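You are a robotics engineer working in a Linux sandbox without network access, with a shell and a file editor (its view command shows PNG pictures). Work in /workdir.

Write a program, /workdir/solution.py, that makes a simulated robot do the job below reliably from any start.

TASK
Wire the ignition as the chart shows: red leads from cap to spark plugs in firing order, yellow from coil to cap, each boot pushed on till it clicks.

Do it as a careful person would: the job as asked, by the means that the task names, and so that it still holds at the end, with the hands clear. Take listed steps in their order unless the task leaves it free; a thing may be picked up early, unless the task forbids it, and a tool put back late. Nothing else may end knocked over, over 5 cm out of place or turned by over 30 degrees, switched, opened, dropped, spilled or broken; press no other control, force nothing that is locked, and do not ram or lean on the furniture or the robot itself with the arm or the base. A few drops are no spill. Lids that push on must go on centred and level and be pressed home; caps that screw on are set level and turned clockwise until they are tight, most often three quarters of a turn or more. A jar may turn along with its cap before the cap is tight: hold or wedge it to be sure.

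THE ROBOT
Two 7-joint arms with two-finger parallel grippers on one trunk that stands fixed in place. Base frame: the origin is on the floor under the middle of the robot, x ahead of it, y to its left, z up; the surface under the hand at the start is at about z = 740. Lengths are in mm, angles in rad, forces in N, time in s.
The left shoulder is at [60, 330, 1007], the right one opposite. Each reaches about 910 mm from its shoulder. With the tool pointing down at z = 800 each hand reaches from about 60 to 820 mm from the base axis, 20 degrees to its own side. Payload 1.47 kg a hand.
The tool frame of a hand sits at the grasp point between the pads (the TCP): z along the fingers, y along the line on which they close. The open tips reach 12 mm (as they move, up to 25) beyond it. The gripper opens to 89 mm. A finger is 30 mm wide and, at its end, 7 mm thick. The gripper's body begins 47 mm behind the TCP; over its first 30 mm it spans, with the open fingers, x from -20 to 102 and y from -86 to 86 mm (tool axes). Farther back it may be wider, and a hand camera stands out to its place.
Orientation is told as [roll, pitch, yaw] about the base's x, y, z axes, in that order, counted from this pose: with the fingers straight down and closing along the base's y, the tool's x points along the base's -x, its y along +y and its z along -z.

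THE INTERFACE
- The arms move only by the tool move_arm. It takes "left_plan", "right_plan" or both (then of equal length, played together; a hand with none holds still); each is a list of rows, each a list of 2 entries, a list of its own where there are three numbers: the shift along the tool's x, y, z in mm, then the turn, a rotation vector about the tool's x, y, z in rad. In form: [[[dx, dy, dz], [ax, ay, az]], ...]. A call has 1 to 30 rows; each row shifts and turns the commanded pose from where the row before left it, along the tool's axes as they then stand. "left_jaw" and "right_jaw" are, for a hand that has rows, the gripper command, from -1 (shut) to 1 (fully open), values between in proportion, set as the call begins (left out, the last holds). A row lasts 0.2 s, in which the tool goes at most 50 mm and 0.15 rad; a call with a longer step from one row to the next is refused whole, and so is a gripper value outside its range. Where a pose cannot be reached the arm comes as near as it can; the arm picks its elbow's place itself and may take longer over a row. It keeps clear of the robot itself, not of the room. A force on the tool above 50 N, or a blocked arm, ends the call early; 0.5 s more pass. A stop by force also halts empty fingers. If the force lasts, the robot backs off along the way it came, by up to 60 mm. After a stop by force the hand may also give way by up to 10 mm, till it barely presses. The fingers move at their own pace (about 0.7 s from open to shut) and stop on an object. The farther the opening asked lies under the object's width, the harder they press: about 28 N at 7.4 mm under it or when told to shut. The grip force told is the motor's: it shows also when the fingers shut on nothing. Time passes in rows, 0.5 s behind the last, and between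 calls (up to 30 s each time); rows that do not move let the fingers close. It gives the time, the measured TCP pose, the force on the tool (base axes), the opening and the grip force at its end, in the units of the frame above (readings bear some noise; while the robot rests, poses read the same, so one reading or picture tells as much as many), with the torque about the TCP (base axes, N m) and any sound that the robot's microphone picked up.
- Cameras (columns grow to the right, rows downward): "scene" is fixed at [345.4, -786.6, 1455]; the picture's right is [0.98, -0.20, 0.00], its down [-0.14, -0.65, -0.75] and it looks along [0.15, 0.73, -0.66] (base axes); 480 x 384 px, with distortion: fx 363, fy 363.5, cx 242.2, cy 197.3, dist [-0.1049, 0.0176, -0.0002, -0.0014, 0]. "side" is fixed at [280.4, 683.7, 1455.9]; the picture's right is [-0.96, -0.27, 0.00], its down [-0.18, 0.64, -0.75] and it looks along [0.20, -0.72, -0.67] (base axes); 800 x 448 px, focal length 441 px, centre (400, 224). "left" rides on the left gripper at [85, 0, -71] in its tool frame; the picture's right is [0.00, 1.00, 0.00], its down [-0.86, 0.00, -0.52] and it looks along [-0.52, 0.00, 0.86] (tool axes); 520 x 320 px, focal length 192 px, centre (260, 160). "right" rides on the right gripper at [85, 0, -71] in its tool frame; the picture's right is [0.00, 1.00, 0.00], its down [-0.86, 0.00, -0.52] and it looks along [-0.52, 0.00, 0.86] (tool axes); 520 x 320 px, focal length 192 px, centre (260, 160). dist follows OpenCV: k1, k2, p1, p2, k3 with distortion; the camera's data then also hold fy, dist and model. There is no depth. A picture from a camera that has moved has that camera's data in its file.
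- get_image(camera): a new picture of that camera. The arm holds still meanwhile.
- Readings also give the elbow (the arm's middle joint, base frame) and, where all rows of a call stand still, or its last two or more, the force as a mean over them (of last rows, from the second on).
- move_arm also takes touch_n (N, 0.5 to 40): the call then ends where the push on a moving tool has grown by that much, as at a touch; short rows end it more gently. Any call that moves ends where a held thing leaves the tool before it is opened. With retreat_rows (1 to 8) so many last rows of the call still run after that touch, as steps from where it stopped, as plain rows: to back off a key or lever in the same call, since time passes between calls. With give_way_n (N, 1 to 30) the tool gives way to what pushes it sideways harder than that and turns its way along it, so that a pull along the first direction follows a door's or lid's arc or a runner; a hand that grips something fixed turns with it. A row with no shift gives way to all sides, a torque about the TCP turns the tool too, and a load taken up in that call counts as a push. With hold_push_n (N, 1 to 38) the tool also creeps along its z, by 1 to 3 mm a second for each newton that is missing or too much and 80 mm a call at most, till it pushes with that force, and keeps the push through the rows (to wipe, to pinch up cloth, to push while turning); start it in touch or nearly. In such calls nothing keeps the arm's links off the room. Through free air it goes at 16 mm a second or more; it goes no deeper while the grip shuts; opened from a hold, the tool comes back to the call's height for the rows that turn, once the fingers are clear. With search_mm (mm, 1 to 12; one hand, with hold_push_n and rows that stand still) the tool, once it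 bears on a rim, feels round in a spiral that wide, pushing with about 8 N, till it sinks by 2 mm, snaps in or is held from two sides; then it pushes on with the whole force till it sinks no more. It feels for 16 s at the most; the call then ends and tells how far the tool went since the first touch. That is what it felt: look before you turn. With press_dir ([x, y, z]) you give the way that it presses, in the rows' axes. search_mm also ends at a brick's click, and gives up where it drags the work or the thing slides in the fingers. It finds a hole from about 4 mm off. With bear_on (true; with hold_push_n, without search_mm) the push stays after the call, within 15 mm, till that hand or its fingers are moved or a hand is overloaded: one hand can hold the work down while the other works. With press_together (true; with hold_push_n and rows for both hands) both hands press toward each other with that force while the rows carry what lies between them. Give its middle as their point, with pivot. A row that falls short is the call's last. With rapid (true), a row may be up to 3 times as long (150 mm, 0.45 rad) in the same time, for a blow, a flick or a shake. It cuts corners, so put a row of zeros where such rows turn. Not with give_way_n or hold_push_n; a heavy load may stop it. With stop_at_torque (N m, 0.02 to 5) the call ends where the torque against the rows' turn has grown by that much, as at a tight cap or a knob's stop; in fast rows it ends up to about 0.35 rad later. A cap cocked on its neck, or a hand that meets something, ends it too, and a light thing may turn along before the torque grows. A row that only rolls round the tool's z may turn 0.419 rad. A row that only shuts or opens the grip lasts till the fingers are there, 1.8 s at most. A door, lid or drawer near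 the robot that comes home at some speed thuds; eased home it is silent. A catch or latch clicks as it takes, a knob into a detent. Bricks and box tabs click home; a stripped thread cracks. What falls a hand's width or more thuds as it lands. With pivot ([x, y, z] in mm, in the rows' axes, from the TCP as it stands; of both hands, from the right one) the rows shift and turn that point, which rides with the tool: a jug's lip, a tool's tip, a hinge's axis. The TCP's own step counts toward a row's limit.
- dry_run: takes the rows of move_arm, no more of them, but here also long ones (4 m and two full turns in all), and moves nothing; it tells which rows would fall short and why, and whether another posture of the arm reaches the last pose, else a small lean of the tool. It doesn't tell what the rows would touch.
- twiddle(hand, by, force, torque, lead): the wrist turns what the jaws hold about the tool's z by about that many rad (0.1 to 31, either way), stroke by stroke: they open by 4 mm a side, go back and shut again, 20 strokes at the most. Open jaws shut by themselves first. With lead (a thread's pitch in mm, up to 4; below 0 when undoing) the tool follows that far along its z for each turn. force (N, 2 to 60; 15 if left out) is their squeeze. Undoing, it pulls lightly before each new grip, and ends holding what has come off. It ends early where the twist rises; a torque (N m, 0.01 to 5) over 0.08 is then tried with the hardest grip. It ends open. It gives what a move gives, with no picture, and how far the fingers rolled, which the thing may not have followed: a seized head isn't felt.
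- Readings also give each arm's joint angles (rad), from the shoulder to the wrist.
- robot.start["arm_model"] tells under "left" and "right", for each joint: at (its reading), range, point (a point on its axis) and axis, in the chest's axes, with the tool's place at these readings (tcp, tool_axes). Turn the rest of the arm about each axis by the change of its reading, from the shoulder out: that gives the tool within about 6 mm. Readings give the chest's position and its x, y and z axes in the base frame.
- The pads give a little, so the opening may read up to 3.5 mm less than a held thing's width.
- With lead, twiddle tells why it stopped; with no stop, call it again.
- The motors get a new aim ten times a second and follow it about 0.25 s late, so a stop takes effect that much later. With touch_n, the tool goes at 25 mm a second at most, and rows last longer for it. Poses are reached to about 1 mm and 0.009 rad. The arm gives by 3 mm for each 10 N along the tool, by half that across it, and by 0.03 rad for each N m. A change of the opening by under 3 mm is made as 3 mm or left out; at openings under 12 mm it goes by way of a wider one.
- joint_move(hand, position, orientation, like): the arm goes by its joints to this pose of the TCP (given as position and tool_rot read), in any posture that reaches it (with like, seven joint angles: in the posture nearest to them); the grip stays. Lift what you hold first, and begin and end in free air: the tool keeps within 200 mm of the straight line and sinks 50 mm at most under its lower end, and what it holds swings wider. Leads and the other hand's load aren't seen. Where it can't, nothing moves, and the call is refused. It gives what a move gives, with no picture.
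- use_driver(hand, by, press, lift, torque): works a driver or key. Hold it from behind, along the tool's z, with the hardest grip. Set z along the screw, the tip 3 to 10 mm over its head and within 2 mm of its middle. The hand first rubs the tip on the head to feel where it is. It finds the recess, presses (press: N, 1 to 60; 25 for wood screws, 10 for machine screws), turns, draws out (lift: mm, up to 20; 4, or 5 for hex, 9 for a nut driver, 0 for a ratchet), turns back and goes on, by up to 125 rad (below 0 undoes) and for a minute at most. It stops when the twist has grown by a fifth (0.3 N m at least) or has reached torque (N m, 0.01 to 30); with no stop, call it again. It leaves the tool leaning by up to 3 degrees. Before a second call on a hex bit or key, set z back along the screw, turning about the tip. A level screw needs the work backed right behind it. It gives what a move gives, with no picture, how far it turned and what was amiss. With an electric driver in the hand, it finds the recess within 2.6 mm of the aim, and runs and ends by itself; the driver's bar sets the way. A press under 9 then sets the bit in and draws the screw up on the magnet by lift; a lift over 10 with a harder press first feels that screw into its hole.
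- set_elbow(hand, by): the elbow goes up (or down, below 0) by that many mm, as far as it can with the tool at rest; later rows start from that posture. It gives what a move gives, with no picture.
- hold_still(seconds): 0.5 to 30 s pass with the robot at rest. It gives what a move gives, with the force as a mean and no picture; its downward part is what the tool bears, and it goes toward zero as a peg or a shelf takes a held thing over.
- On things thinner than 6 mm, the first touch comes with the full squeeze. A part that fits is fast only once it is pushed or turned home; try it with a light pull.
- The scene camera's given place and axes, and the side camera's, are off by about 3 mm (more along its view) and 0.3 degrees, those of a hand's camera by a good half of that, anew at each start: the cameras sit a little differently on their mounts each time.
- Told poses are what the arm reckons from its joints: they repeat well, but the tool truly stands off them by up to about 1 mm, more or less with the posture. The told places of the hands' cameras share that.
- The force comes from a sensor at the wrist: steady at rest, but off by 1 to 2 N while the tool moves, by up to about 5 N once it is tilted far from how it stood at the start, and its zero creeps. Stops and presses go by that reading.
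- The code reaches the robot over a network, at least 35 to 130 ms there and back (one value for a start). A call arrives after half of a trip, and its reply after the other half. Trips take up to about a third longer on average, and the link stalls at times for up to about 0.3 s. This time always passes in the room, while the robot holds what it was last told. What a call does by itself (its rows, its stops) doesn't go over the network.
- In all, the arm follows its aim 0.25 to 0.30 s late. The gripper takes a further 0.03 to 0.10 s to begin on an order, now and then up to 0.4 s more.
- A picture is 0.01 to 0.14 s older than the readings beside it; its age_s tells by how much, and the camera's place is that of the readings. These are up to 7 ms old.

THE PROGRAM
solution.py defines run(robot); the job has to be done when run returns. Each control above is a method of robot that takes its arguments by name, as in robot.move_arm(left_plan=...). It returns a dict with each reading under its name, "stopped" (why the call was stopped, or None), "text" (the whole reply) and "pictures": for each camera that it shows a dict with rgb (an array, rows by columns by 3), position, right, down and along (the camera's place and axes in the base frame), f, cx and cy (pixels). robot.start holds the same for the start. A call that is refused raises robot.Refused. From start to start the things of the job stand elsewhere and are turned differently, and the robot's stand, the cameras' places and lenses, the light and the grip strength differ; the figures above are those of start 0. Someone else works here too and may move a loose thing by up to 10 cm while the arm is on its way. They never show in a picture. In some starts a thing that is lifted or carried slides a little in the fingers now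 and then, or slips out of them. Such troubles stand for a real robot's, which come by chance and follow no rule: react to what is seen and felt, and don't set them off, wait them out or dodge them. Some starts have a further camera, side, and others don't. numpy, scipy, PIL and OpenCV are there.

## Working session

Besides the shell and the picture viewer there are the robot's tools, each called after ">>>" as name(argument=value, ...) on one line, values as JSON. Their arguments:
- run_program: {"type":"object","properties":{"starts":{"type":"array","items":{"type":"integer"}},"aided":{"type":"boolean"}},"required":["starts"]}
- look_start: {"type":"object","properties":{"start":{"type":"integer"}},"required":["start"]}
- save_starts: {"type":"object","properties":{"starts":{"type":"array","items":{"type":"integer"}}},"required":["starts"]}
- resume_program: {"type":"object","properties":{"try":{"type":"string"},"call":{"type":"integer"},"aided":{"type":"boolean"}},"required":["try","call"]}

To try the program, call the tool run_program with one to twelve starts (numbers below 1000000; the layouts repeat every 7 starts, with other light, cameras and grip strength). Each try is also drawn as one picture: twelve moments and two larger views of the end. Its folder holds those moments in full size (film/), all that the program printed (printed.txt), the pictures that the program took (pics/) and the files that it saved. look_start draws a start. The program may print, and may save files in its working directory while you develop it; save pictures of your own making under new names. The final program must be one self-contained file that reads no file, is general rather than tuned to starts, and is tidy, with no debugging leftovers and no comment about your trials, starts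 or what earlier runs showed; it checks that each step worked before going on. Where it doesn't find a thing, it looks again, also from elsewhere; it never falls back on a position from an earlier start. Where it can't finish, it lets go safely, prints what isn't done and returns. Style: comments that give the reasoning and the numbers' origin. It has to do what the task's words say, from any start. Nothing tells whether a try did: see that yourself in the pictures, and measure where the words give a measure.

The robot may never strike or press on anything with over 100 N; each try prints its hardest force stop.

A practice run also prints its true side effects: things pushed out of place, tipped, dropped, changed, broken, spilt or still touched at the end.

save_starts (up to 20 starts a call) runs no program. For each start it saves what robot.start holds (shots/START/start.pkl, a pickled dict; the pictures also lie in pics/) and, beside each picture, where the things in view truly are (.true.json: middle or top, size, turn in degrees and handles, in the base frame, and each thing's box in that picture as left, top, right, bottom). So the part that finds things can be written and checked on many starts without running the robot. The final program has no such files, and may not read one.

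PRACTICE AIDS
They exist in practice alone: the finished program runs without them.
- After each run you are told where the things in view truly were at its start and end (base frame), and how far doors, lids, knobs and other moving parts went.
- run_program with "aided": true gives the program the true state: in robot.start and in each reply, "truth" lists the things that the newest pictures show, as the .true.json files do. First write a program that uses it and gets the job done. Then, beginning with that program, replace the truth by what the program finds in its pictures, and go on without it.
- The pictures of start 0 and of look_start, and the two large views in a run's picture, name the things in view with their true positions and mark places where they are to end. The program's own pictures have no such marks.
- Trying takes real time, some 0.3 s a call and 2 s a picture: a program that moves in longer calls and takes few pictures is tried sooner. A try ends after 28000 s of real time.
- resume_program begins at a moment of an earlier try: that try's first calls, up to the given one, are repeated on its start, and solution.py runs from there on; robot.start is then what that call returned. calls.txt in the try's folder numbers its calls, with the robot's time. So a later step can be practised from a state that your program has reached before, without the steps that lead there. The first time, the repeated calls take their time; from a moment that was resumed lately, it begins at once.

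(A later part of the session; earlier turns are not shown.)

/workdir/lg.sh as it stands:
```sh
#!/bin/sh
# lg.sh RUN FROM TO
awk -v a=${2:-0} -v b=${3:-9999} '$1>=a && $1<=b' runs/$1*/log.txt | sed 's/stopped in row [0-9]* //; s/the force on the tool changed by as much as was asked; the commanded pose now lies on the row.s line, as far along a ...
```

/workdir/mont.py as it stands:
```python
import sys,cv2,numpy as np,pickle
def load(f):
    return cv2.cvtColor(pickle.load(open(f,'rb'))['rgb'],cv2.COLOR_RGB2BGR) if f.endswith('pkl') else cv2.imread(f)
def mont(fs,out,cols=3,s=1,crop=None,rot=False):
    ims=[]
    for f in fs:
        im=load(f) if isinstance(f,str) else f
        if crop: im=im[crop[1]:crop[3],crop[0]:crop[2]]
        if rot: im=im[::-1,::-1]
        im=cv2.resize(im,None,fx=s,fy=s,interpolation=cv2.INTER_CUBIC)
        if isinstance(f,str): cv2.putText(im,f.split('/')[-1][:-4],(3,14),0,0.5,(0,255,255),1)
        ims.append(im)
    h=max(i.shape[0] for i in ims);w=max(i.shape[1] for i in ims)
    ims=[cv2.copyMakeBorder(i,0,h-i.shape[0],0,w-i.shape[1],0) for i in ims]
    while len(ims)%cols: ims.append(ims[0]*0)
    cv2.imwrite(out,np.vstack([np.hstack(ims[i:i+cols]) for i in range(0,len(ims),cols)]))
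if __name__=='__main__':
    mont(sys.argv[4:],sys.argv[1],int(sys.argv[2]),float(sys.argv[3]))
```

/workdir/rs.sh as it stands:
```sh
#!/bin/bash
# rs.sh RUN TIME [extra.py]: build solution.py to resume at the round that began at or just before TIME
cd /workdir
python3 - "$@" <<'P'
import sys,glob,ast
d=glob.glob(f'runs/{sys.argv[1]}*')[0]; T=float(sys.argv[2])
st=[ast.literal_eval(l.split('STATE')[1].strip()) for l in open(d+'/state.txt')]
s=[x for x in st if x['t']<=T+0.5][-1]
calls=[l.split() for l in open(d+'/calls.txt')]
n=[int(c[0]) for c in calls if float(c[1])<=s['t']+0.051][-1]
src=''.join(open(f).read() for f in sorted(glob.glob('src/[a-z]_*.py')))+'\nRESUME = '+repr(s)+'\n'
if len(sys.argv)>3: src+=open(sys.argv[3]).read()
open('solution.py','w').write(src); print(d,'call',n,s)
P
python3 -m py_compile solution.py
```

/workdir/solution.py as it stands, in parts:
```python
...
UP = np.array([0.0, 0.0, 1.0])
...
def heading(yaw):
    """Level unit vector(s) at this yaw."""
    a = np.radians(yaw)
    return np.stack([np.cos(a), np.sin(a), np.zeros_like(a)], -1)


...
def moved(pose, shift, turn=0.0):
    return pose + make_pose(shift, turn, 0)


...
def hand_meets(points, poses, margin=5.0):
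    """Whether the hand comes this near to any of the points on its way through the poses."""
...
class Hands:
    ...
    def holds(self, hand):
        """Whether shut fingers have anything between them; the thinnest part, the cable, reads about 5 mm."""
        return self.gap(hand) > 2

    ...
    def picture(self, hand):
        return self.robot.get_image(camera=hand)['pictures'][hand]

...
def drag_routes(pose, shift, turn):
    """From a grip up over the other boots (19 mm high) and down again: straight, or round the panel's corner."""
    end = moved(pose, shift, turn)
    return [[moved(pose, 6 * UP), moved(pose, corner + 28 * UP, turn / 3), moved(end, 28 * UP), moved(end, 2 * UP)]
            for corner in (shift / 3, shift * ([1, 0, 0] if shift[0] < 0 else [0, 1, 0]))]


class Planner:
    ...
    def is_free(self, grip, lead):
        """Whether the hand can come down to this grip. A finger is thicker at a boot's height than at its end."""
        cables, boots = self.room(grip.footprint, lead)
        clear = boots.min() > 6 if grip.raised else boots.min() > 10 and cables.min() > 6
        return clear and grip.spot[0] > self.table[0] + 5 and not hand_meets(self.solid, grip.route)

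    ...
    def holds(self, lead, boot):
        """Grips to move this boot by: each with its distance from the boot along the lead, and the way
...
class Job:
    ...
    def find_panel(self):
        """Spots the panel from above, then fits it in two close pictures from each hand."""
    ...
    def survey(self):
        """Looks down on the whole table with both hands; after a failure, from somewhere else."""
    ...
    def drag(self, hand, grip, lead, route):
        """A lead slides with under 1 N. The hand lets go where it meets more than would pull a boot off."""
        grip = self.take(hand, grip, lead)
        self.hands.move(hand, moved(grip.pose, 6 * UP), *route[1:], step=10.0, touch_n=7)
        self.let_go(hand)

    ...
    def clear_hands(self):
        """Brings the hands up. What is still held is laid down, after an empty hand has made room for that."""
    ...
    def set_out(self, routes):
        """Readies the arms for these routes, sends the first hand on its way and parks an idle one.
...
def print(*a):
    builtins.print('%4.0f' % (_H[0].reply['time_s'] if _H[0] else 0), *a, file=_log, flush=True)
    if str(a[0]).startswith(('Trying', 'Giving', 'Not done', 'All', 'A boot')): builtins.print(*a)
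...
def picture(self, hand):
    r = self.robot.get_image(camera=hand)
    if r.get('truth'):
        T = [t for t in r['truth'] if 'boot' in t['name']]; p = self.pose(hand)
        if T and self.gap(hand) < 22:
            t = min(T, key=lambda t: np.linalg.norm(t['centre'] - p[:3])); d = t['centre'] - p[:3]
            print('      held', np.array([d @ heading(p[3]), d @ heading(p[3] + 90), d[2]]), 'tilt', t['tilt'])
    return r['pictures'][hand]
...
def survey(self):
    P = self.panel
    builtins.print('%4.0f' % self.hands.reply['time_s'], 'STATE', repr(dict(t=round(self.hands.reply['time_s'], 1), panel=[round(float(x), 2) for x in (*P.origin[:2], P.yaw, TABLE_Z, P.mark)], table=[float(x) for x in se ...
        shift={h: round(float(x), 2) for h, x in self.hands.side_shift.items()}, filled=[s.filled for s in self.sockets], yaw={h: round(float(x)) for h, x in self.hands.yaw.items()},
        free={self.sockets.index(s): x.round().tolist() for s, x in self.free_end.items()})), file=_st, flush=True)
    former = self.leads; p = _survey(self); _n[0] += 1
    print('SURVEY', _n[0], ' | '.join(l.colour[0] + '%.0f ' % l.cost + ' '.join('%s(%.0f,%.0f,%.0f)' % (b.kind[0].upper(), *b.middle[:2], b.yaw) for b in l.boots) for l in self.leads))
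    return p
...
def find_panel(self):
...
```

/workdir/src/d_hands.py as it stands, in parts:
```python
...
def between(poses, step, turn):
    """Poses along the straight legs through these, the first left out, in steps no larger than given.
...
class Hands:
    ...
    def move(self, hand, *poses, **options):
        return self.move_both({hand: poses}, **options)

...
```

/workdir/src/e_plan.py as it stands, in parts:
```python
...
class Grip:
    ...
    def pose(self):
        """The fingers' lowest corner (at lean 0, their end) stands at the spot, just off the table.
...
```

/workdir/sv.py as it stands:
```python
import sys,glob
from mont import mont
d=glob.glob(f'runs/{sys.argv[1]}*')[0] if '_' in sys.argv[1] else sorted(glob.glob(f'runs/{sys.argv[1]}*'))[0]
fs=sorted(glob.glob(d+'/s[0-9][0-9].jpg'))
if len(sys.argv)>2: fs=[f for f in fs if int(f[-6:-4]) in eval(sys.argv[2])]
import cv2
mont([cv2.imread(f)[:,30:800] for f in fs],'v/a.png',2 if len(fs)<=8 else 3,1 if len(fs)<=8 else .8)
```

```bash
cd /workdir; wc -l bed.py; sed -n 1,200p bed.py | cut -c1-230; nproc
```

```text
147 bed.py
import dev
from dev import *
import sys,builtins
from scipy.linalg import solveh_banded
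DS=8.;BT=3;BN=3;MT=.7;EI=float(os.environ.get('EI',600))
class W:
    """rod with Coulomb friction (IRLS); boots roll sideways"""
    def __init__(s,col,a,b,rng):
        s.col=col;s.kinds=['short','long' if col=='red' else 'short']
        s.n0,s.n1=5,(8 if col=='red' else 5);N=int(round(CABLE_LENGTH[col]/DS))+s.n0+s.n1+1
        d=unit(np.array(b,float)-a);t=(np.arange(N)-N/2)*DS
        s.p=(np.array(a)+b)/2+t[:,None]*d+(3*np.sin(t/45+rng.uniform(0,6)))[:,None]*[d[1],-d[0]];s.seat=[None,None]
        D=np.diff(np.eye(N),2,axis=0);k=np.full(N-2,EI);k[:s.n0]*=50;k[-s.n1:]*=50;s.K=np.kron(D.T@(k[:,None]*D),np.eye(2))
    def boot(s,i):
        q=s.p if i==0 else s.p[::-1];n=(s.n0,s.n1)[i];y=float(yaw_of(q[0]-q[n]));k=s.kinds[i]
        return Boot(k,np.r_[q[n],749]+heading(y)*BOOT_LENGTH[k]/2,y,.5,{})
    def step(s,idx,tg):
        N=len(s.p);old=s.p.copy();p=s.p.copy()
        fixed=[j for e,js in((0,[0,4]),(1,[N-1,N-5])) if s.seat[e] for j in js]
        isb=np.zeros(N,bool);isb[:s.n0]=True;isb[-s.n1:]=True
        for it in range(3):
            u=unit(np.diff(p,axis=0));t=np.vstack([u,u[-1:]]);n=t[:,::-1]*[-1,1]
            d=np.maximum(np.linalg.norm(p-old,axis=1),0.15) if it else np.full(N,1.5)
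            wt=np.where(isb,BT,1)*MT/d;wn=np.where(isb,BN,1)/d;ref=old.copy()
            for ii,r in((idx,tg),(fixed,old[fixed])): wt[ii]=wn[ii]=1e6;ref[ii]=r
            B=wt[:,None,None]*t[:,:,None]*t[:,None]+wn[:,None,None]*n[:,:,None]*n[:,None]
            H=s.K.copy().reshape(N,2,N,2);I=np.arange(N);H[I,:,I,:]+=B;g=np.einsum('nij,nj->ni',B,ref)
            U=1e5*u[:,:,None]*u[:,None];a,b=I[:-1],I[1:]
            H[a,:,a,:]+=U;H[b,:,b,:]+=U;H[a,:,b,:]-=U;H[b,:,a,:]-=U;g[1:]+=1e5*DS*u;g[:-1]-=1e5*DS*u
            H=H.reshape(2*N,2*N);p=solveh_banded(np.array([np.r_[np.diag(H,-k),np.zeros(k)] for k in range(6)]),g.ravel(),lower=True).reshape(N,2)
        p[:,0]=np.where(abs(p[:,1]+50)<262,np.minimum(p[:,0],640),p[:,0]);s.p=p
    def rad(s):
        r=np.full(len(s.p),4.5);r[:s.n0]=r[-s.n1:]=9;return r
    def shove(s,old,free,done=()):
        for o in s.world:
            if o is s or o in done or any(o.seat): continue
            D=np.linalg.norm(s.p[:,None]-o.p[None],axis=2);pen=s.rad()[:,None]+o.rad()-D
            if pen.max()<=0: continue
            D0=np.linalg.norm(old[:,None]-o.p[None],axis=2);over=(D0<.5*(s.rad()[:,None]+o.rad())+.8).any(1)
            over=np.convolve(over,np.ones(9),'same')>0;pen[over|free]=0
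            pen[((s.p-old)[:,None]*(o.p[None]-old[:,None])).sum(-1)<=0]=0
            js=[];tg=[]
            while pen.max()>.3:
                i,j=np.unravel_index(np.argmax(pen),pen.shape);t=unit(o.p[min(j+1,len(o.p)-1)]-o.p[max(j-1,0)]);n=t[::-1]*[-1,1]
                n=n*np.sign(n@(o.p[j]-old[i]));js.append(j);tg.append(o.p[j]+n*max(s.rad()[i]+o.rad()[j]-n@(o.p[j]-s.p[i]),0)*min(1,pen[i,j]/2));pen[:,max(j-6,0):j+7]=0
            if js: q=o.p.copy();o.step(js,np.array(tg));o.shove(q,np.zeros(len(q),bool),done+(s,))
    def drag(s,spot,legs,release=True,lift=9):
        N=len(s.p);i=int(np.clip(np.argmin(np.linalg.norm(s.p-spot[:2],axis=1)),1,N-2));idx=[i-1,i+1];p0=s.p[idx]-spot[:2];cur=np.r_[spot[:2],0]
        for leg in legs:
            for q in np.linspace(cur,leg,int(max(np.linalg.norm(leg[:2]-cur[:2])/4,abs(leg[2]-cur[2])/3))+2)[1:]:
                a=np.radians(q[2]);old=s.p;s.step(idx,q[:2]+p0@np.array([[np.cos(a),np.sin(a)],[-np.sin(a),np.cos(a)]]));s.shove(old,abs(np.arange(N)-i)<lift)
            cur=leg
        for _ in range(4*release): s.step([],np.zeros((0,2)))
REAL=[[(526,305,530,-227),(548,152,433,-368),(324,315,314,-218),(379,132,373,-401),(611,302,545,-65)],[(526,354,562,-177),(380,127,399,-408),(320,304,324,-228),(630,281,488,-230),(502,201,541,-171)],[(363,165,361,-370),(337,333,31
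def world(seed):
    r=np.random.default_rng(seed);U=r.uniform
    if seed<7: E=REAL[seed]
    else:
        E=[]
        for (x0,x1),(y0,y1),an,h in(((318,350),(-80,120),4,265),((360,415),(-160,-90),4,265),((410,545),(-90,90),16,265),((480,565),(-145,30),17,265),((520,600),(-80,145),18,187)):
            while 1:
                c=np.array([U(x0,x1),U(y0,y1)]);d=heading(90+U(-an,an))[:2]*h;e=(*(c+d),*(c-d))
                if min(e[0],e[2])>312 and max(e[0],e[2])<630 and all(abs(e[i]-o[i])>20 or abs(e[i+1]-o[i+1])>60 for o in E for i in(0,2)):break
            E.append(e)
    ws=[W('red' if i<4 else 'yellow',e[:2],e[2:],r) for i,e in enumerate(E)]
    for w in ws:w.world=ws
    return ws
class FS:
    table=(290,-640,536);far=768
    def __init__(s,loops): s.t=cKDTree(np.vstack(loops+[np.full((1,2),1e4)]))
    def sample(s,P,nearest=False):
        r=(s.t.query(P[...,:2],distance_upper_bound=6)[0]<5)*1.;return {'red':r,'yellow':r*0,'dark':r*0}
import pickle
ST=pickle.load(open(sorted(glob.glob('/workdir/shots/*/start.pkl'))[0],'rb'))
class FH(Hands):
    def __init__(s):
        super().__init__(type('R',(),{'start':dict(ST)}))
        for h in SIDE: s.reply[h+'_joint angles']=s.arms[h].postures(s.pose(h))[3]
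    def pose(s,h): return make_pose((355,170*SIDE[h],1090),0,22)
    def take_posture(s,*a): pass
    def move_both(s,*a,**k): return True
def pic(ws,txt):
    im=np.full((170,520,3),200,'u1');px=lambda p:(int((570-p[1])/2.4),int((690-p[0])/2.4))
    cv2.line(im,px((290,600)),px((290,-700)),(0,0,0))
    for lo,hi in Panel.SOLIDS: cv2.rectangle(im,px(lo[:2]+[560,25]),px(hi[:2]+[560,25]),(120,120,120),-1)
    for w in ws:
        cv2.polylines(im,[np.array([px(p) for p in w.p])],False,(0,0,220) if w.col=='red' else (0,180,220),2)
        for i in(0,1): b=w.boot(i);cv2.line(im,px(b.rear),px(b.mouth),(40,40,40),6)
    cv2.putText(im,txt,(5,12),0,.4,(0,0,0));return im
TROUBLE=int(os.environ.get('TR',0))
def play(seed,verbose=False):
    ws=world(seed);J=Job(type('R',(),{'start':ST}));J.hands=FH();P=J.panel=Panel(560,25,0,740,22);J.sockets=P.sockets();J.table=FS.table
    log=[];ims=[];dev.print=lambda *a:log.append(' '.join(map(str,a)));rng=np.random.default_rng(seed+99)
    def survey():
        former=J.leads;J.leads=[];loops=[]
        for w in ws:
            if all(w.seat): loops.append(w.p);continue
            path=np.c_[w.p,np.full(len(w.p),745)][w.n0:-w.n1];fr=[i for i in(0,1) if not w.seat[i]]
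            l=Lead(w.col,[w.boot(i) for i in fr],path[::-1] if fr==[1] else path,1.,w.seat[0] or w.seat[1]);l.w=w;l.fr=fr;J.leads.append(l)
        if verbose and not(log and log[-1].startswith('Trying again: the lead') and log[-2].startswith('Trying')): ims.append(pic(ws,log[-1][:80] if log else ''))
        if any(not 292<w.boot(i).middle[0] or abs(w.boot(i).middle[1]+50)>605 for w in ws for i in(0,1)): raise RuntimeError('OFF EDGE')
        J.planner=Planner(FS(loops),J.leads,P,J.sockets,J.moves,J.failures)
    def trouble(l):
        if TROUBLE and l.anchor is None and rng.random()<.05:
            d=heading(rng.uniform(0,360))[:2]*rng.uniform(50,100)
            if 315<(l.w.p+d)[:,0].min() and (l.w.p+d)[:,0].max()<630 and (l.w.p+d)[:,1].max()<520: l.w.p=l.w.p+d;raise Trouble('moved')
    def drag(h,g,l,route):
        log.append('drag');trouble(l);legs=[np.r_[g.spot[:2]+(r-g.pose)[:2],r[3]-g.yaw] for r in route[1:3]]
        if TROUBLE and rng.random()<.04:
            f=rng.uniform(0,1);legs=[np.r_[g.spot[:2],0]*(1-f)+legs[-1]*f]
        l.w.drag(g.spot,legs)
    def plug(l,tasks):
        if len(tasks)==2:
            for g,s in tasks.values(): s.filled=True
            l.w.seat=[s,s];return
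        (g,s),=tasks.values()
        trouble(l);t=float(wrap(-g.yaw));goal=np.r_[s.tip[:2]-[70+27,0],t];f=1
        if TROUBLE and rng.random()<.1:
            f=rng.uniform(.2,1);l.w.drag(g.spot,[np.r_[g.spot[:2],0]*(1-f)+goal*f],lift=28);raise Trouble('slipped')
        l.w.drag(g.spot,[goal,np.r_[s.tip[:2]-[7,0],t]],False,28);s.filled=True;l.w.seat[l.fr[l.boots.index(g.boot)]]=s
    def rake(h,g,l,route):
        log.append('rake');c=g.spot-[13,0,0];w=min(ws,key=lambda w:np.linalg.norm(w.p-c[:2],axis=1).min());w.drag(c,[np.r_[c[:2]+(route[-1]-g.pose)[:2],0]],lift=0)
    J.rake=rake
    J.nudge=lambda h,g,l,r:(log.append('nudge'),l.w.drag(g.boot.middle,[np.r_[g.boot.middle[:2]-65*heading(g.boot.yaw)[:2],0]],lift=0))
    def put(w,i,place,way):
        N=len(w.p);d=heading(way+rng.normal(0,2))[:2];t=(np.arange(N)-i)*DS*(1 if i<N/2 else -1)
        w.p=place[:2]+t[:,None]*d+(3*(np.sin(t/45+(a:=rng.uniform(0,6)))-np.sin(a)))[:,None]*[d[1],-d[0]]
    def lift(h,g,l,route):
        log.append('lift');trouble(l);i=int(np.argmin(np.linalg.norm(l.w.p-g.spot[:2],axis=1)));put(l.w,i,route[-1],float(yaw_of(route[-3][:3]-route[-1][:3]+16*np.sin(np.radians(route[-3][5]))*heading(route[-3][3]-90)*-1)))
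    J.lift=lift
    def tb(s):
        p=J.planner
        w=next(w for w in ws if s in w.seat);i=w.seat.index(s);w.seat=[None,None];s.filled=False;b=p.vacant_berth(s);log.append('take back');J.moves.clear()
        put(w,(2,len(w.p)-4)[i],b.place,b.way)
    J.take_back=tb
    J.survey,J.drag,J.plug,J.find_panel,J.clear_hands=survey,drag,plug,lambda:0,lambda:0;res='ok'
    try: J.work()
    except (Trouble,RuntimeError) as t: res=str(t)
    if verbose<0: builtins.print('\n'.join(x[:130] for x in log[verbose-4:]));return ims[verbose:],res
    if verbose: mont(ims[verbose-1:][:24],'v/a.png',3);builtins.print('\n'.join(log[verbose-1:][:30]))
    return seed,res,'/'.join(str(sum(x.startswith(k) for x in log)) for k in ('drag','lift','rake','take'))
if __name__=='__main__':
    if sys.argv[1]=='v': builtins.print(play(int(sys.argv[2]),int((sys.argv+[1])[3])))
    else:
        from multiprocessing import Pool
        R=Pool(2).map(play,eval(sys.argv[1]) if len(sys.argv)==2 else range(int(sys.argv[1]),int(sys.argv[2])),1)
        builtins.print('drag/lift/rake/back',*[r[2] for r in R]);builtins.print([r for r in R if r[1]!='ok'])
2
```

```bash
cd /workdir; grep -l "random" exp*.py; (time timeout 550 python3 bed.py 7 31) 2>&1 | tail -6
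```

```text
exp16.py
exp20.py
exp21.py
drag/lift/rake/back 10/6/0/0 5/4/0/0 7/5/0/0 4/5/1/0 4/4/2/0 2/4/0/0 6/4/0/0 4/4/4/0 5/4/4/0 5/4/0/0 4/3/0/0 6/4/0/0 4/4/2/0 4/3/2/0 5/4/2/0 4/4/2/0 5/3/0/0 6/4/1/0 5/4/0/0 7/4/0/0 6/4/2/0 7/4/3/0 6/4/0/0 2/4/0/0
[]

real	1m1.487s
user	1m58.129s
sys	0m0.408s
```

```bash
cd /workdir; cat exp16.py; echo ------; cat exp20.py; echo -----; cat exp21.py; for d in runs/*; do if grep -q "default_rng" $d/solution.py 2>/dev/null; then echo -n "${d##*/} "; fi; done
```

```text
# stress test: let go of a carried boot at a random point
_travel = Job.travel; _R = [None, set()]
P_DROP = {25.0: 0.2, 12.0: 0.1}
def travel(self, routes, **o):
    if _R[0] is None: _R[0] = np.random.default_rng(int(self.hands.reply['time_s'] * 1000))
    r = _R[0]; key = sum(s.filled for s in self.sockets)
    if key < 8 and self.carried and set(routes) <= set(self.carried) and key not in _R[1] and r.random() < P_DROP.get(o.get('step'), 0) and self.hands.pose(list(routes)[0])[2] > TABLE_Z + 45:
        _R[1].add(key); f = r.uniform(0.3, 1); part = {}
        for h, route in routes.items():
            path = between([self.hands.pose(h), *route], 10, 4); part[h] = path[:max(int(f * len(path)), 1)][::-3][::-1]
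        _travel(self, part, **o); h = r.choice(list(self.carried))
        print('   DROP', h, key, self.hands.pose(h)); builtins.print('DROP at', round(self.hands.reply['time_s']), h, key, self.hands.pose(h).round())
        self.hands.set_gap(h, OPEN); self.hands.set_gap(h, 0)
        raise Trouble('dropped on purpose')
    return _travel(self, routes, **o)
Job.travel = travel
------

# stress test: let go of a lifted lead at a random point
_la = Job.lay_anew; _N = [0]
def lay_anew(self, hand, route):
    r = np.random.default_rng(int(self.hands.reply['time_s'] * 1000))
    if _N[0] < 2 and r.random() < 0.35:
        _N[0] += 1
        path = between([self.hands.pose(hand), *route], 18, 7); path = path[:max(int(r.uniform(0.05, 0.9) * len(path)), 2)]
        self.hands.move(hand, *path, step=19.0)
        print('   DROP lift', hand, self.hands.pose(hand)); builtins.print('DROP in lift at', round(self.hands.reply['time_s']), hand, self.hands.pose(hand).round())
        self.hands.set_gap(hand, OPEN); self.hands.set_gap(hand, 0)
        raise Trouble('dropped on purpose')
    return _la(self, hand, route)
Job.lay_anew = lay_anew
-----

# stress test: the yellow lead is dropped by either hand, and the first red one at the plug
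_travel2 = Job.travel; _Y = [0]
def travel(self, routes, **o):
    r = np.random.default_rng(int(self.hands.reply['time_s'] * 1000))
    if len(self.carried) == 2 and _Y[0] < 2 and set(routes) <= set(self.carried) and (o.get('step') == 25.0 and r.random() < .5 or o.get('step') == 12.0 and len(routes) == 1 and r.random() < .7):
        _Y[0] += 1; f = r.uniform(0.3, 1); part = {}
        for h, route in routes.items():
            path = between([self.hands.pose(h), *route], 10, 4); part[h] = path[:max(int(f * len(path)), 1)][::-3][::-1]
        _travel2(self, part, **o); h = str(r.choice(list(self.carried)))
        print('   DROP', h, self.hands.pose(h)); builtins.print('DROP yellow at', round(self.hands.reply['time_s']), h, self.hands.pose(h).round())
        self.hands.set_gap(h, OPEN); self.hands.set_gap(h, 0)
        raise Trouble('dropped on purpose')
    return _travel2(self, routes, **o)
Job.travel = travel
026_start0 026_start1 026_start3 026_start4 026_start5 026_start6 033_start0 033_start1 033_start2 033_start3 033_start4 033_start5 033_start6 035_start10 035_start12 035_start13 035_start7 035_start8 035_start9 
```

```bash
cd /workdir; cat > exp31.py <<'E'

# stress test: scramble the leads first, for layouts that no start has
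_work0 = Job.work
def _work1(self):
    self.find_panel(); r = np.random.default_rng(int(self.hands.reply['time_s'] * 1e4) + int(self.hands.picture('left')['rgb'].sum()))
    for n in range(6):
        self.survey(); P = self.planner
        opts = [(lead, boot) for lead in self.leads for boot in lead.boots]
        for _ in range(60):
            lead, boot = opts[r.integers(len(opts))]
            grips = [g for g, _, _ in itertools.islice(P.holds(lead, boot), 4) if P.is_free(g, lead)]
            if not grips: continue
            g = grips[r.integers(len(grips))]
            shift = heading(boot.yaw) * r.uniform(20, 130) + heading(boot.yaw + 90) * r.uniform(-120, 120); end = g.spot + shift
            if not (325 < end[0] < 630 and -450 < end[1] < 400): continue
            route = drag_routes(g.pose, shift, r.uniform(-15, 15))[0]
            if hand_meets(P.solid, g.route + route + [moved(route[-1], 140 * UP)]): continue
            hand = 'left' if end[1] > -20 else 'right'
            if self.set_out({hand: g.route + route}):
                try: self.drag(hand, g, lead, route)
                except Trouble: self.clear_hands()
                break
    print('SCRAMBLED'); self.leads, self.deeds, self.landings = [], [], []
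    _work0(self)
Job.work = _work1
E
cat src/[a-z]_*.py exp31.py > solution.py; python3 -m py_compile solution.py && echo ok
```

```text
ok
```

>>> run_program(starts=[0,1,2,3,4,5,6,9], aided=true)

```text
start 0: the program ran to its end; ended at 1571 s after 825 calls; force stops 0; side effects: none; picture: runs/058_start0/film.png
truly, at the start (base frame, mm): red plug lead middle [321.0, 55.0, 745.0]; short boot middle [326.0, 315.0, 750.0], turned 179.0 degrees; long boot middle [315.0, -214.0, 749.0], turned -1.0 degrees; red plug lead middle [376.0, -128.0, 745.0]; short boot middle [380.0, 132.0, 750.0], turned 179.0 degrees; long boot middle [372.0, -397.0, 749.0], turned -1.0 degrees; red plug lead middle [530.0, 45.0, 745.0]; short boot middle [528.0, 305.0, 750.0], turned 179.0 degrees; long boot middle [529.0, -225.0, 749.0], turned 0.0 degrees; red plug lead middle [489.0, -101.0, 745.0]; short boot middle [549.0, 151.0, 750.0], turned -29.0 degrees; long boot middle [432.0, -364.0, 749.0], turned 168.0 degrees; yellow coil lead middle [579.0, 119.0, 745.0]; short boot middle [613.0, 301.0, 750.0], turned -9.0 degrees; short boot middle [546.0, -63.0, 750.0], turned 167.0 degrees
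truly, at the end (base frame, mm): red plug lead middle [434.0, -16.0, 797.0]; short boot middle [570.0, 40.0, 859.0], turned 85.0 degrees; long boot middle [560.0, -90.0, 801.0], turned -95.0 degrees; red plug lead middle [436.0, -44.0, 777.0]; short boot middle [570.0, 60.0, 809.0], turned -96.0 degrees; long boot middle [558.0, -146.0, 802.0], turned -88.0 degrees; red plug lead middle [443.0, -122.0, 768.0]; short boot middle [570.0, 11.0, 788.0], turned 88.0 degrees; long boot middle [559.0, -258.0, 802.0], turned 92.0 degrees; red plug lead middle [436.0, -93.0, 785.0]; short boot middle [570.0, -11.0, 838.0], turned -72.0 degrees; long boot middle [558.0, -202.0, 802.0], turned -91.0 degrees; yellow coil lead middle [466.0, 89.0, 809.0]; short boot middle [564.0, 155.0, 802.0], turned -97.0 degrees; short boot middle [558.0, 25.0, 823.0], turned -97.0 degrees; black pulley middle [455.0, 845.0, 753.0], turned -90.0 degrees
Trying again: the lead for the plug 2 cannot be gripped
Trying again: the lead for the plug 2 cannot be gripped
Trying again: the lead for the plug 2 cannot be gripped
Trying again: the lead for the plug 2 cannot be gripped

start 1: the program ran to its end; ended at 956 s after 494 calls; force stops 0; side effects: none; picture: runs/058_start1/film.png
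truly, at the start (base frame, mm): red plug lead middle [321.0, 43.0, 745.0]; short boot middle [320.0, 303.0, 750.0], turned 180.0 degrees; long boot middle [322.0, -226.0, 749.0], turned 0.0 degrees; red plug lead middle [388.0, -134.0, 745.0]; short boot middle [379.0, 126.0, 750.0], turned -178.0 degrees; long boot middle [397.0, -403.0, 749.0], turned 2.0 degrees; red plug lead middle [547.0, 92.0, 745.0]; short boot middle [527.0, 352.0, 750.0], turned -178.0 degrees; long boot middle [560.0, -176.0, 749.0], turned -3.0 degrees; red plug lead middle [542.0, 34.0, 747.0]; short boot middle [629.0, 278.0, 750.0], turned 157.0 degrees; long boot middle [486.0, -229.0, 749.0], turned -8.0 degrees; yellow coil lead middle [522.0, 15.0, 748.0]; short boot middle [502.0, 199.0, 750.0], turned -174.0 degrees; short boot middle [539.0, -169.0, 750.0], turned -1.0 degrees
truly, at the end (base frame, mm): red plug lead middle [433.0, -15.0, 796.0]; short boot middle [570.0, 41.0, 859.0], turned 85.0 degrees; long boot middle [558.0, -90.0, 802.0], turned -93.0 degrees; red plug lead middle [436.0, -94.0, 785.0]; short boot middle [569.0, -11.0, 838.0], turned 63.0 degrees; long boot middle [558.0, -202.0, 802.0], turned -91.0 degrees; red plug lead middle [442.0, -122.0, 769.0]; long boot middle [558.0, -258.0, 802.0], turned 92.0 degrees; red plug lead middle [436.0, -43.0, 777.0]; short boot middle [570.0, 60.0, 808.0], turned 108.0 degrees; long boot middle [558.0, -146.0, 802.0], turned 89.0 degrees; yellow coil lead middle [465.0, 89.0, 807.0]; short boot middle [564.0, 155.0, 802.0], turned -77.0 degrees; short boot middle [557.0, 25.0, 823.0], turned -98.0 degrees; friction plate middle [406.0, -879.0, 757.0], turned -67.0 degrees

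start 2: the program ran to its end; ended at 889 s after 469 calls; force stops 0; side effects: none; picture: runs/058_start2/film.png
truly, at the start (base frame, mm): red plug lead middle [330.0, 72.0, 745.0]; short boot middle [339.0, 332.0, 750.0], turned 178.0 degrees; long boot middle [321.0, -197.0, 749.0], turned -2.0 degrees; red plug lead middle [364.0, -95.0, 745.0]; short boot middle [364.0, 165.0, 750.0], turned 180.0 degrees; long boot middle [364.0, -364.0, 749.0], turned 0.0 degrees; red plug lead middle [413.0, 31.0, 745.0]; short boot middle [386.0, 289.0, 750.0], turned -174.0 degrees; long boot middle [441.0, -237.0, 749.0], turned 6.0 degrees; red plug lead middle [537.0, -104.0, 747.0]; short boot middle [451.0, 139.0, 750.0], turned -141.0 degrees; long boot middle [557.0, -368.0, 749.0], turned -5.0 degrees; yellow coil lead middle [531.0, 82.0, 745.0]; short boot middle [575.0, 262.0, 750.0], turned 168.0 degrees; short boot middle [473.0, -93.0, 750.0], turned -21.0 degrees
truly, at the end (base frame, mm): red plug lead middle [432.0, -16.0, 798.0]; short boot middle [569.0, 41.0, 858.0], turned -62.0 degrees; long boot middle [558.0, -90.0, 802.0], turned -90.0 degrees; red plug lead middle [436.0, -102.0, 788.0]; short boot middle [570.0, -11.0, 837.0], turned 99.0 degrees; long boot middle [558.0, -202.0, 802.0], turned 90.0 degrees; red plug lead middle [435.0, -42.0, 773.0]; short boot middle [570.0, 60.0, 809.0], turned -55.0 degrees; long boot middle [558.0, -146.0, 802.0], turned -91.0 degrees; red plug lead middle [443.0, -117.0, 769.0]; short boot middle [570.0, 11.0, 789.0], turned 90.0 degrees; long boot middle [559.0, -258.0, 802.0], turned 90.0 degrees; yellow coil lead middle [465.0, 88.0, 809.0]; short boot middle [563.0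, 155.0, 802.0], turned -93.0 degrees; short boot middle [558.0, 25.0, 824.0], turned -93.0 degrees; black pulley middle [455.0, 845.0, 753.0], turned -90.0 degrees

start 3: the program ran to its end; ended at 739 s after 391 calls; force stops 0; side effects: ig lead0 b on the floor; ig lead0 a is still touched; picture: runs/058_start3/film.png
truly, at the start (base frame, mm): red plug lead middle [319.0, 9.0, 745.0]; short boot middle [317.0, 269.0, 750.0], turned -180.0 degrees; long boot middle [321.0, -260.0, 749.0], turned 1.0 degrees; red plug lead middle [375.0, -91.0, 745.0]; short boot middle [384.0, 169.0, 750.0], turned 178.0 degrees; long boot middle [367.0, -360.0, 749.0], turned -2.0 degrees; red plug lead middle [562.0, -98.0, 745.0]; short boot middle [571.0, 162.0, 750.0], turned 178.0 degrees; long boot middle [552.0, -367.0, 749.0], turned -4.0 degrees; red plug lead middle [461.0, -13.0, 745.0]; short boot middle [463.0, 247.0, 750.0], turned 180.0 degrees; long boot middle [461.0, -282.0, 749.0], turned 0.0 degrees; yellow coil lead middle [529.0, -76.0, 745.0]; short boot middle [516.0, 109.0, 750.0], turned 7.0 degrees; short boot middle [537.0, -261.0, 750.0], turned 5.0 degrees
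truly, at the end (base frame, mm): red plug lead middle [211.0, 106.0, 88.0]; short boot middle [-10.0, 97.0, 151.0], turned -107.0 degrees; long boot middle [372.0, 266.0, 9.0], turned 154.0 degrees; red plug lead middle [434.0, -93.0, 789.0]; short boot middle [569.0, -10.0, 838.0], turned 72.0 degrees; long boot middle [558.0, -202.0, 802.0], turned -92.0 degrees; red plug lead middle [443.0, -123.0, 766.0]; short boot middle [570.0, 11.0, 788.0], turned 83.0 degrees; long boot middle [559.0, -258.0, 802.0], turned -102.0 degrees; red plug lead middle [436.0, -32.0, 773.0]; short boot middle [570.0, 60.0, 809.0], turned -20.0 degrees; long boot middle [558.0, -146.0, 801.0], turned -96.0 degrees; yellow coil lead middle [535.0, 436.0, 745.0]; short boot middle [356.0, 480.0, 750.0], turned 78.0 degrees; short boot middle [715.0, 391.0, 750.0], turned 81.0 degrees; black pulley middle [455.0, 845.0, 753.0], turned -90.0 degrees
Trying again: the lead for the cap tower for plug 1 is not to be seen
Trying again: the lead for the cap tower for plug 1 is not to be seen
Trying again: the lead for the cap tower for plug 1 is not to be seen
Trying again: the lead for the cap tower for plug 1 is not to be seen
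Trying again: the lead for the cap tower for plug 1 is not to be seen
Trying again: the lead for the cap tower for plug 1 is not to be seen
Trying again: the lead for the cap tower for plug 1 is not to be seen
Trying again: the lead for the cap tower for plug 1 is not to be seen
Trying again: the lead for the cap tower for plug 1 is not to be seen
Trying again: the lead for the cap tower for plug 1 is not to be seen
Trying again: the lead for the cap tower for plug 1 is not to be seen
Giving up: the lead for the cap tower for plug 1 is not to be seen
Not done: no boot on the cap tower for plug 1
Not done: no boot on the plug 1
Not done: no boot on the coil
Not done: no boot on the cap's middle tower

start 4: the program ran to its end; ended at 944 s after 470 calls; force stops 0; side effects: none; picture: runs/058_start4/film.png
truly, at the start (base frame, mm): red plug lead middle [341.0, 123.0, 745.0]; short boot middle [344.0, 383.0, 750.0], turned 179.0 degrees; long boot middle [337.0, -146.0, 749.0], turned -1.0 degrees; red plug lead middle [415.0, -154.0, 745.0]; short boot middle [405.0, 106.0, 750.0], turned -178.0 degrees; long boot middle [427.0, -422.0, 749.0], turned 2.0 degrees; red plug lead middle [462.0, 20.0, 747.0]; short boot middle [405.0, 273.0, 749.0], turned 7.0 degrees; long boot middle [556.0, -231.0, 750.0], turned -140.0 degrees; red plug lead middle [532.0, 45.0, 748.0]; short boot middle [575.0, 300.0, 750.0], turned 177.0 degrees; long boot middle [456.0, -213.0, 749.0], turned -20.0 degrees; yellow coil lead middle [536.0, 61.0, 745.0]; short boot middle [466.0, 231.0, 750.0], turned -154.0 degrees; short boot middle [580.0, -118.0, 750.0], turned 9.0 degrees
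truly, at the end (base frame, mm): red plug lead middle [432.0, -16.0, 797.0]; short boot middle [570.0, 41.0, 859.0], turned -92.0 degrees; long boot middle [558.0, -90.0, 801.0], turned -91.0 degrees; red plug lead middle [437.0, -92.0, 786.0]; short boot middle [570.0, -11.0, 838.0], turned 86.0 degrees; long boot middle [560.0, -202.0, 802.0], turned -96.0 degrees; red plug lead middle [437.0, -36.0, 779.0]; short boot middle [570.0, 60.0, 809.0], turned 96.0 degrees; long boot middle [558.0, -146.0, 802.0], turned 90.0 degrees; red plug lead middle [443.0, -118.0, 770.0]; short boot middle [570.0, 11.0, 789.0], turned 93.0 degrees; long boot middle [560.0, -258.0, 802.0], turned 93.0 degrees; yellow coil lead middle [465.0, 88.0, 810.0]; short boot middle [564.0, 155.0, 802.0], turned -95.0 degrees; short boot middle [557.0, 25.0, 824.0], turned -92.0 degrees; black pulley middle [455.0, 845.0, 753.0], turned -90.0 degrees

start 5: the program ran to its end; ended at 915 s after 473 calls; force stops 0; side effects: none; picture: runs/058_start5/film.png
truly, at the start (base frame, mm): red plug lead middle [323.0, -75.0, 745.0]; short boot middle [320.0, 185.0, 750.0], turned -180.0 degrees; long boot middle [327.0, -344.0, 749.0], turned 1.0 degrees; red plug lead middle [367.0, -98.0, 745.0]; short boot middle [372.0, 162.0, 750.0], turned 179.0 degrees; long boot middle [363.0, -367.0, 749.0], turned -1.0 degrees; red plug lead middle [428.0, -84.0, 745.0]; short boot middle [416.0, 175.0, 750.0], turned -175.0 degrees; long boot middle [434.0, -353.0, 749.0], turned 1.0 degrees; red plug lead middle [541.0, -117.0, 745.0]; short boot middle [449.0, 125.0, 749.0], turned -153.0 degrees; long boot middle [595.0, -379.0, 749.0], turned 6.0 degrees; yellow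 coil lead middle [551.0, 119.0, 745.0]; short boot middle [498.0, 296.0, 750.0], turned -161.0 degrees; short boot middle [595.0, -60.0, 750.0], turned 13.0 degrees
truly, at the end (base frame, mm): red plug lead middle [433.0, -16.0, 796.0]; short boot middle [570.0, 41.0, 859.0], turned -78.0 degrees; long boot middle [558.0, -90.0, 802.0], turned -91.0 degrees; red plug lead middle [436.0, -33.0, 773.0]; short boot middle [569.0, 60.0, 809.0], turned 39.0 degrees; long boot middle [560.0, -146.0, 802.0], turned -94.0 degrees; red plug lead middle [436.0, -102.0, 783.0]; short boot middle [570.0, -11.0, 838.0], turned -66.0 degrees; long boot middle [558.0, -202.0, 802.0], turned -91.0 degrees; red plug lead middle [443.0, -117.0, 767.0]; short boot middle [570.0, 11.0, 788.0], turned 84.0 degrees; long boot middle [559.0, -258.0, 802.0], turned -101.0 degrees; yellow coil lead middle [465.0, 88.0, 808.0]; short boot middle [563.0, 155.0, 802.0], turned -93.0 degrees; short boot middle [558.0, 25.0, 823.0], turned -99.0 degrees; black pulley middle [455.0, 845.0, 753.0], turned -90.0 degrees

start 6: the program ran to its end; ended at 980 s after 480 calls; force stops 0; side effects: none; picture: runs/058_start6/film.png
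truly, at the start (base frame, mm): red plug lead middle [347.0, 41.0, 745.0]; short boot middle [373.0, 300.0, 750.0], turned 174.0 degrees; long boot middle [321.0, -227.0, 749.0], turned -6.0 degrees; red plug lead middle [397.0, -94.0, 745.0]; short boot middle [395.0, 166.0, 750.0], turned -179.0 degrees; long boot middle [401.0, -363.0, 749.0], turned 1.0 degrees; red plug lead middle [422.0, 29.0, 745.0]; short boot middle [423.0, 289.0, 750.0], turned 180.0 degrees; long boot middle [422.0, -240.0, 749.0], turned 0.0 degrees; red plug lead middle [537.0, -144.0, 745.0]; short boot middle [552.0, 116.0, 750.0], turned 177.0 degrees; long boot middle [523.0, -412.0, 749.0], turned -3.0 degrees; yellow coil lead middle [598.0, 142.0, 745.0]; short boot middle [569.0, 325.0, 750.0], turned 9.0 degrees; short boot middle [626.0, -41.0, 750.0], turned -171.0 degrees
truly, at the end (base frame, mm): red plug lead middle [434.0, -17.0, 796.0]; short boot middle [570.0, 40.0, 859.0], turned -114.0 degrees; long boot middle [560.0, -90.0, 801.0], turned -94.0 degrees; red plug lead middle [436.0, -93.0, 785.0]; short boot middle [570.0, -11.0, 838.0], turned -77.0 degrees; long boot middle [558.0, -202.0, 802.0], turned -91.0 degrees; red plug lead middle [436.0, -36.0, 777.0]; short boot middle [570.0, 60.0, 809.0], turned 101.0 degrees; long boot middle [558.0, -146.0, 802.0], turned 89.0 degrees; red plug lead middle [443.0, -117.0, 769.0]; short boot middle [570.0, 11.0, 788.0], turned 89.0 degrees; long boot middle [559.0, -258.0, 802.0], turned 91.0 degrees; yellow coil lead middle [465.0, 89.0, 808.0]; short boot middle [564.0, 155.0, 802.0], turned -97.0 degrees; short boot middle [558.0, 26.0, 823.0], turned -99.0 degrees; black pulley middle [455.0, 845.0, 753.0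], turned -90.0 degrees

start 9: the program ran to its end; ended at 834 s after 455 calls; force stops 0; side effects: none; picture: runs/058_start9/film.png
truly, at the start (base frame, mm): red plug lead middle [330.0, 72.0, 745.0]; short boot middle [339.0, 332.0, 750.0], turned 178.0 degrees; long boot middle [321.0, -197.0, 749.0], turned -2.0 degrees; red plug lead middle [364.0, -95.0, 745.0]; short boot middle [364.0, 165.0, 750.0], turned 180.0 degrees; long boot middle [364.0, -364.0, 749.0], turned 0.0 degrees; red plug lead middle [413.0, 31.0, 745.0]; short boot middle [386.0, 289.0, 750.0], turned -174.0 degrees; long boot middle [441.0, -237.0, 749.0], turned 6.0 degrees; red plug lead middle [537.0, -104.0, 747.0]; short boot middle [451.0, 139.0, 750.0], turned -141.0 degrees; long boot middle [557.0, -368.0, 749.0], turned -5.0 degrees; yellow coil lead middle [531.0, 82.0, 745.0]; short boot middle [575.0, 262.0, 750.0], turned 168.0 degrees; short boot middle [473.0, -93.0, 750.0], turned -21.0 degrees
truly, at the end (base frame, mm): red plug lead middle [434.0, -14.0, 797.0]; short boot middle [569.0, 41.0, 859.0], turned 77.0 degrees; long boot middle [560.0, -90.0, 801.0], turned -97.0 degrees; red plug lead middle [436.0, -91.0, 787.0]; short boot middle [570.0, -10.0, 838.0], turned 86.0 degrees; long boot middle [558.0, -202.0, 802.0], turned -94.0 degrees; red plug lead middle [435.0, -41.0, 772.0]; short boot middle [570.0, 60.0, 808.0], turned -62.0 degrees; long boot middle [558.0, -146.0, 801.0], turned -94.0 degrees; red plug lead middle [442.0, -112.0, 769.0]; short boot middle [569.0, 11.0, 789.0], turned -90.0 degrees; long boot middle [559.0, -258.0, 802.0], turned -90.0 degrees; yellow coil lead middle [465.0, 90.0, 808.0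]; short boot middle [558.0, 26.0, 823.0], turned 84.0 degrees; short boot middle [564.0, 155.0, 802.0], turned 92.0 degrees; black pulley middle [455.0, 845.0, 753.0], turned -90.0 degrees
```

```bash
cd /workdir; ./lg.sh 058_start3 0 420 200 | grep -v "joint_move\|no reach\|sunk\|snap" | cut -c1-175; python3 sv.py 058_start3 'range(4,13)'
```

```text
  29 panel [561.2  26.  740. ] 0.17 21.9 ((292.0), (-642.0), (540.0)) {'left': (1.404786680541122), 'right': (0.5619146722164632)}
  33 SURVEY 1 y2 S(517,110,95) S(540,-261,-86) | r2 S(318,270,91) L(322,-260,-90) | r3 S(385,170,88) L(368,-361,-90) | r4 L(553,-368,-94) S(572,163,88) | r4 L(462,-282,-90) S(
  39 drag left red by short  [464. 266.] 88 0.0 [481. 329. 768.  91.]
  55 SURVEY 2 y-6 S(518,110,95) S(539,-261,-88) | r-5 S(318,270,91) L(323,-259,-91) | r-4 S(385,169,87) L(369,-361,-92) | r-4 S(572,162,88) L(553,-368,-94) | r3 L(464,-218,-92
  61 drag left red by short  [482. 316.] -91 0.0 [465. 384. 768. -78.]
  77 SURVEY 3 r-6 S(318,271,92) L(322,-260,-90) | y-6 S(517,110,94) S(538,-261,-89) | r-5 S(572,163,88) L(553,-368,-93) | r-5 L(368,-361,-93) S(385,170,87) | r2 S(465,385,98) 
  86 drag left red by short  [318. 289.] 92 0.0 [396. 355. 768.  99.]
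 104 SURVEY 4 y-6 S(518,111,94) S(539,-261,-87) | r-6 S(465,386,98) L(467,-143,-94) | r-6 S(572,163,87) L(553,-367,-93) | r-6 S(385,170,96) L(368,-360,-92) | r2 S(404,342,94) 
 112 drag left red by short  [383. 188.] 96 0.0 [438. 290. 768.  85.]
 131 SURVEY 5 y-7 S(518,111,94) S(539,-261,-86) | r-6 L(336,-180,-112) S(410,341,90) | r-6 S(465,386,99) L(466,-143,-93) | r-4 S(572,163,88) L(553,-368,-94) | r1 S(437,275,79)
 137 drag left red by short  [410. 345.] 90 0.0 [440. 383. 768.  76.]
 146    touch left [440.9 382.9 780.5  75.8  -0.1  -0.1] goal [440.3 383.  768.   76.    0.    0. ] [0.3, 0.4, 0.0]
 153 SURVEY 6 y-7 S(518,111,95) S(538,-261,-90) | r-6 L(468,-143,-94) S(467,386,102) | r-5 L(553,-368,-94) S(573,163,86) | r1 S(443,382,78) L(354,-141,-103) | r1 L(371,-217,-9
 161 drag right red by long  [ 466. -170.] -94 0.0 [ 444. -243.  768. -100.]
 174 SCRAMBLED
 197 panel [561.6  26.2 740. ] 0.16 22.2 ((292.0), (-642.0), (540.0)) {'left': (1.404786680541122), 'right': (0.5619146722164632)}
 201 SURVEY 7 r1 L(353,-141,-102) S(444,382,80) | r2 L(371,-217,-93) S(447,304,74) | y2 S(517,110,94) S(539,-261,-89) | r3 L(450,-214,-99) S(475,314,90) | r3 S(572,163,88) L(5
 208 rake left yellow by None  [534.  72.] 0 58.0 [495.  72. 766.   0.]
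 223 SURVEY 8 r-7 L(353,-141,-102) S(444,381,78) | r-7 L(371,-217,-92) S(447,305,72) | y-6 S(540,-258,-85) S(519,113,91) | r-6 L(450,-215,-98) S(476,314,89) | r-5 S(572,163,86
 229 rake left yellow by None  [534.  74.] 0 58.0 [495.  74. 766.   0.]
 244 SURVEY 9 r-7 L(353,-141,-104) S(444,382,79) | r-7 S(447,305,73) L(371,-218,-92) | y-6 S(518,116,91) S(540,-255,-85) | r-5 S(572,163,89) L(553,-368,-93) | r-4 L(449,-215,-
 250 lift left yellow by short raised [518. 120.] 91 0.0 [351. 482. 774. 166.]
 308 SURVEY 10 r-7 S(447,305,72) L(371,-217,-92) | r-7 L(353,-141,-103) S(444,382,80) | r-5 L(449,-214,-100) S(475,315,92) | r-4 L(553,-368,-94) S(572,163,86) | y2 S(355,480,1
 313 lift right red by long  [ 371. -221.] -92 0.0 [ 335. -418.  768.  -90.]
 350       stop None thud, thud, thud
 367 SURVEY 11 r-4 S(473,314,85) L(448,-214,-98) | r-3 S(572,163,88) L(554,-368,-94) | r3 S(353,117,85) L(338,-415,-88) | y2 S(356,480,168)
 371 drag left red by short  [353. 121.] 85 0.0 [334. 130. 768.  90.]
 386 SURVEY 12 r-5 S(572,163,88) L(554,-368,-94) | r-4 S(474,314,85) L(448,-215,-101) | r2 S(333,128,89) L(338,-404,-88) | y2 S(356,480,168)
 392 drag left red by short  [474. 318.] 85 0.0 [425. 318. 768.  90.]
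 408 SURVEY 13 r-6 S(334,128,89) L(338,-404,-89) | r-5 L(553,-368,-93) S(572,163,86) | r2 L(450,-214,-94) S(426,314,89) | y2 S(357,480,168)
 413 drag right red by long  [ 450. -218.] -94 0.0 [ 427. -418.  768.  -90.]
```

View /workdir/v/a.png

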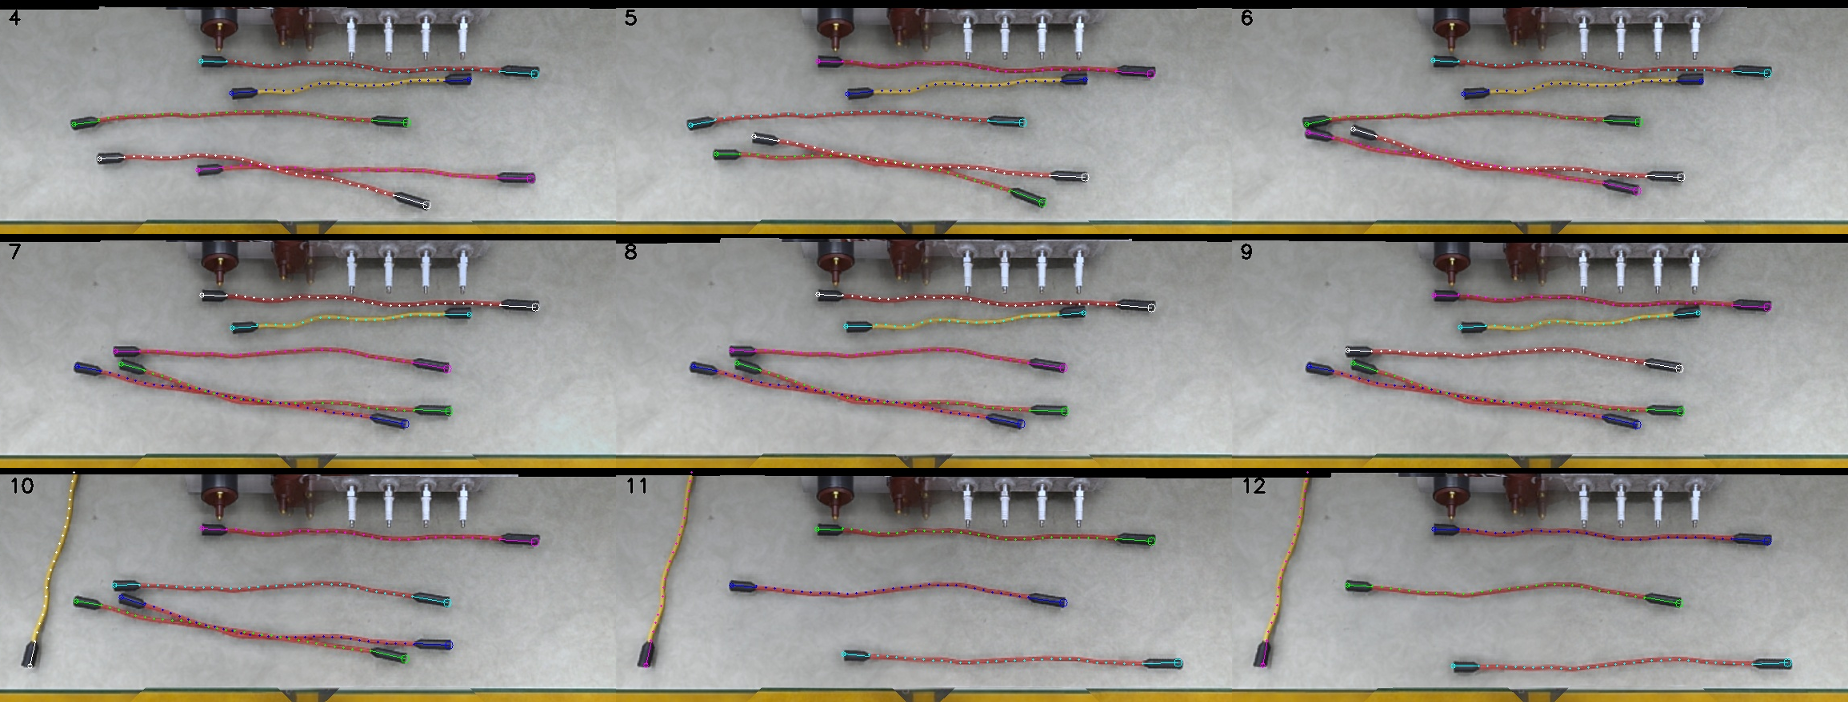

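```bash
cd /workdir; cat > exp32.py <<'E'

_shots = []
def _lay(self, hand, route):
    path = between([self.hands.pose(hand), *route], 18, 7)
    for i in range(0, len(path), 7):
        self.hands.move(hand, *path[i:i + 7], step=10.0 if i < 36 else 18.0)
        im = self.hands.robot.get_image(camera='scene')['pictures']['scene']['rgb'][..., ::-1][20:290, 90:330].copy()
        cv2.putText(im, '%.0f %.0f %.0f' % tuple(self.hands.pose(hand)[:3]), (3, 14), 0, .5, (0, 255, 255), 1); _shots.append(im)
    while len(_shots) % 6: _shots.append(0 * _shots[0])
    cv2.imwrite('lift.png', np.vstack([np.hstack(_shots[i:i + 6]) for i in range(0, len(_shots), 6)]))
    raise KeyboardInterrupt
Job.lay_anew = _lay
_run0 = run
def run(robot):
    with suppress(KeyboardInterrupt): _run0(robot)
E
./rs.sh 058_start3 308 exp32.py | cut -c1-60
```

```text
runs/058_start3 call 141 {'t': 301.6, 'panel': [561.59, 26.2
```

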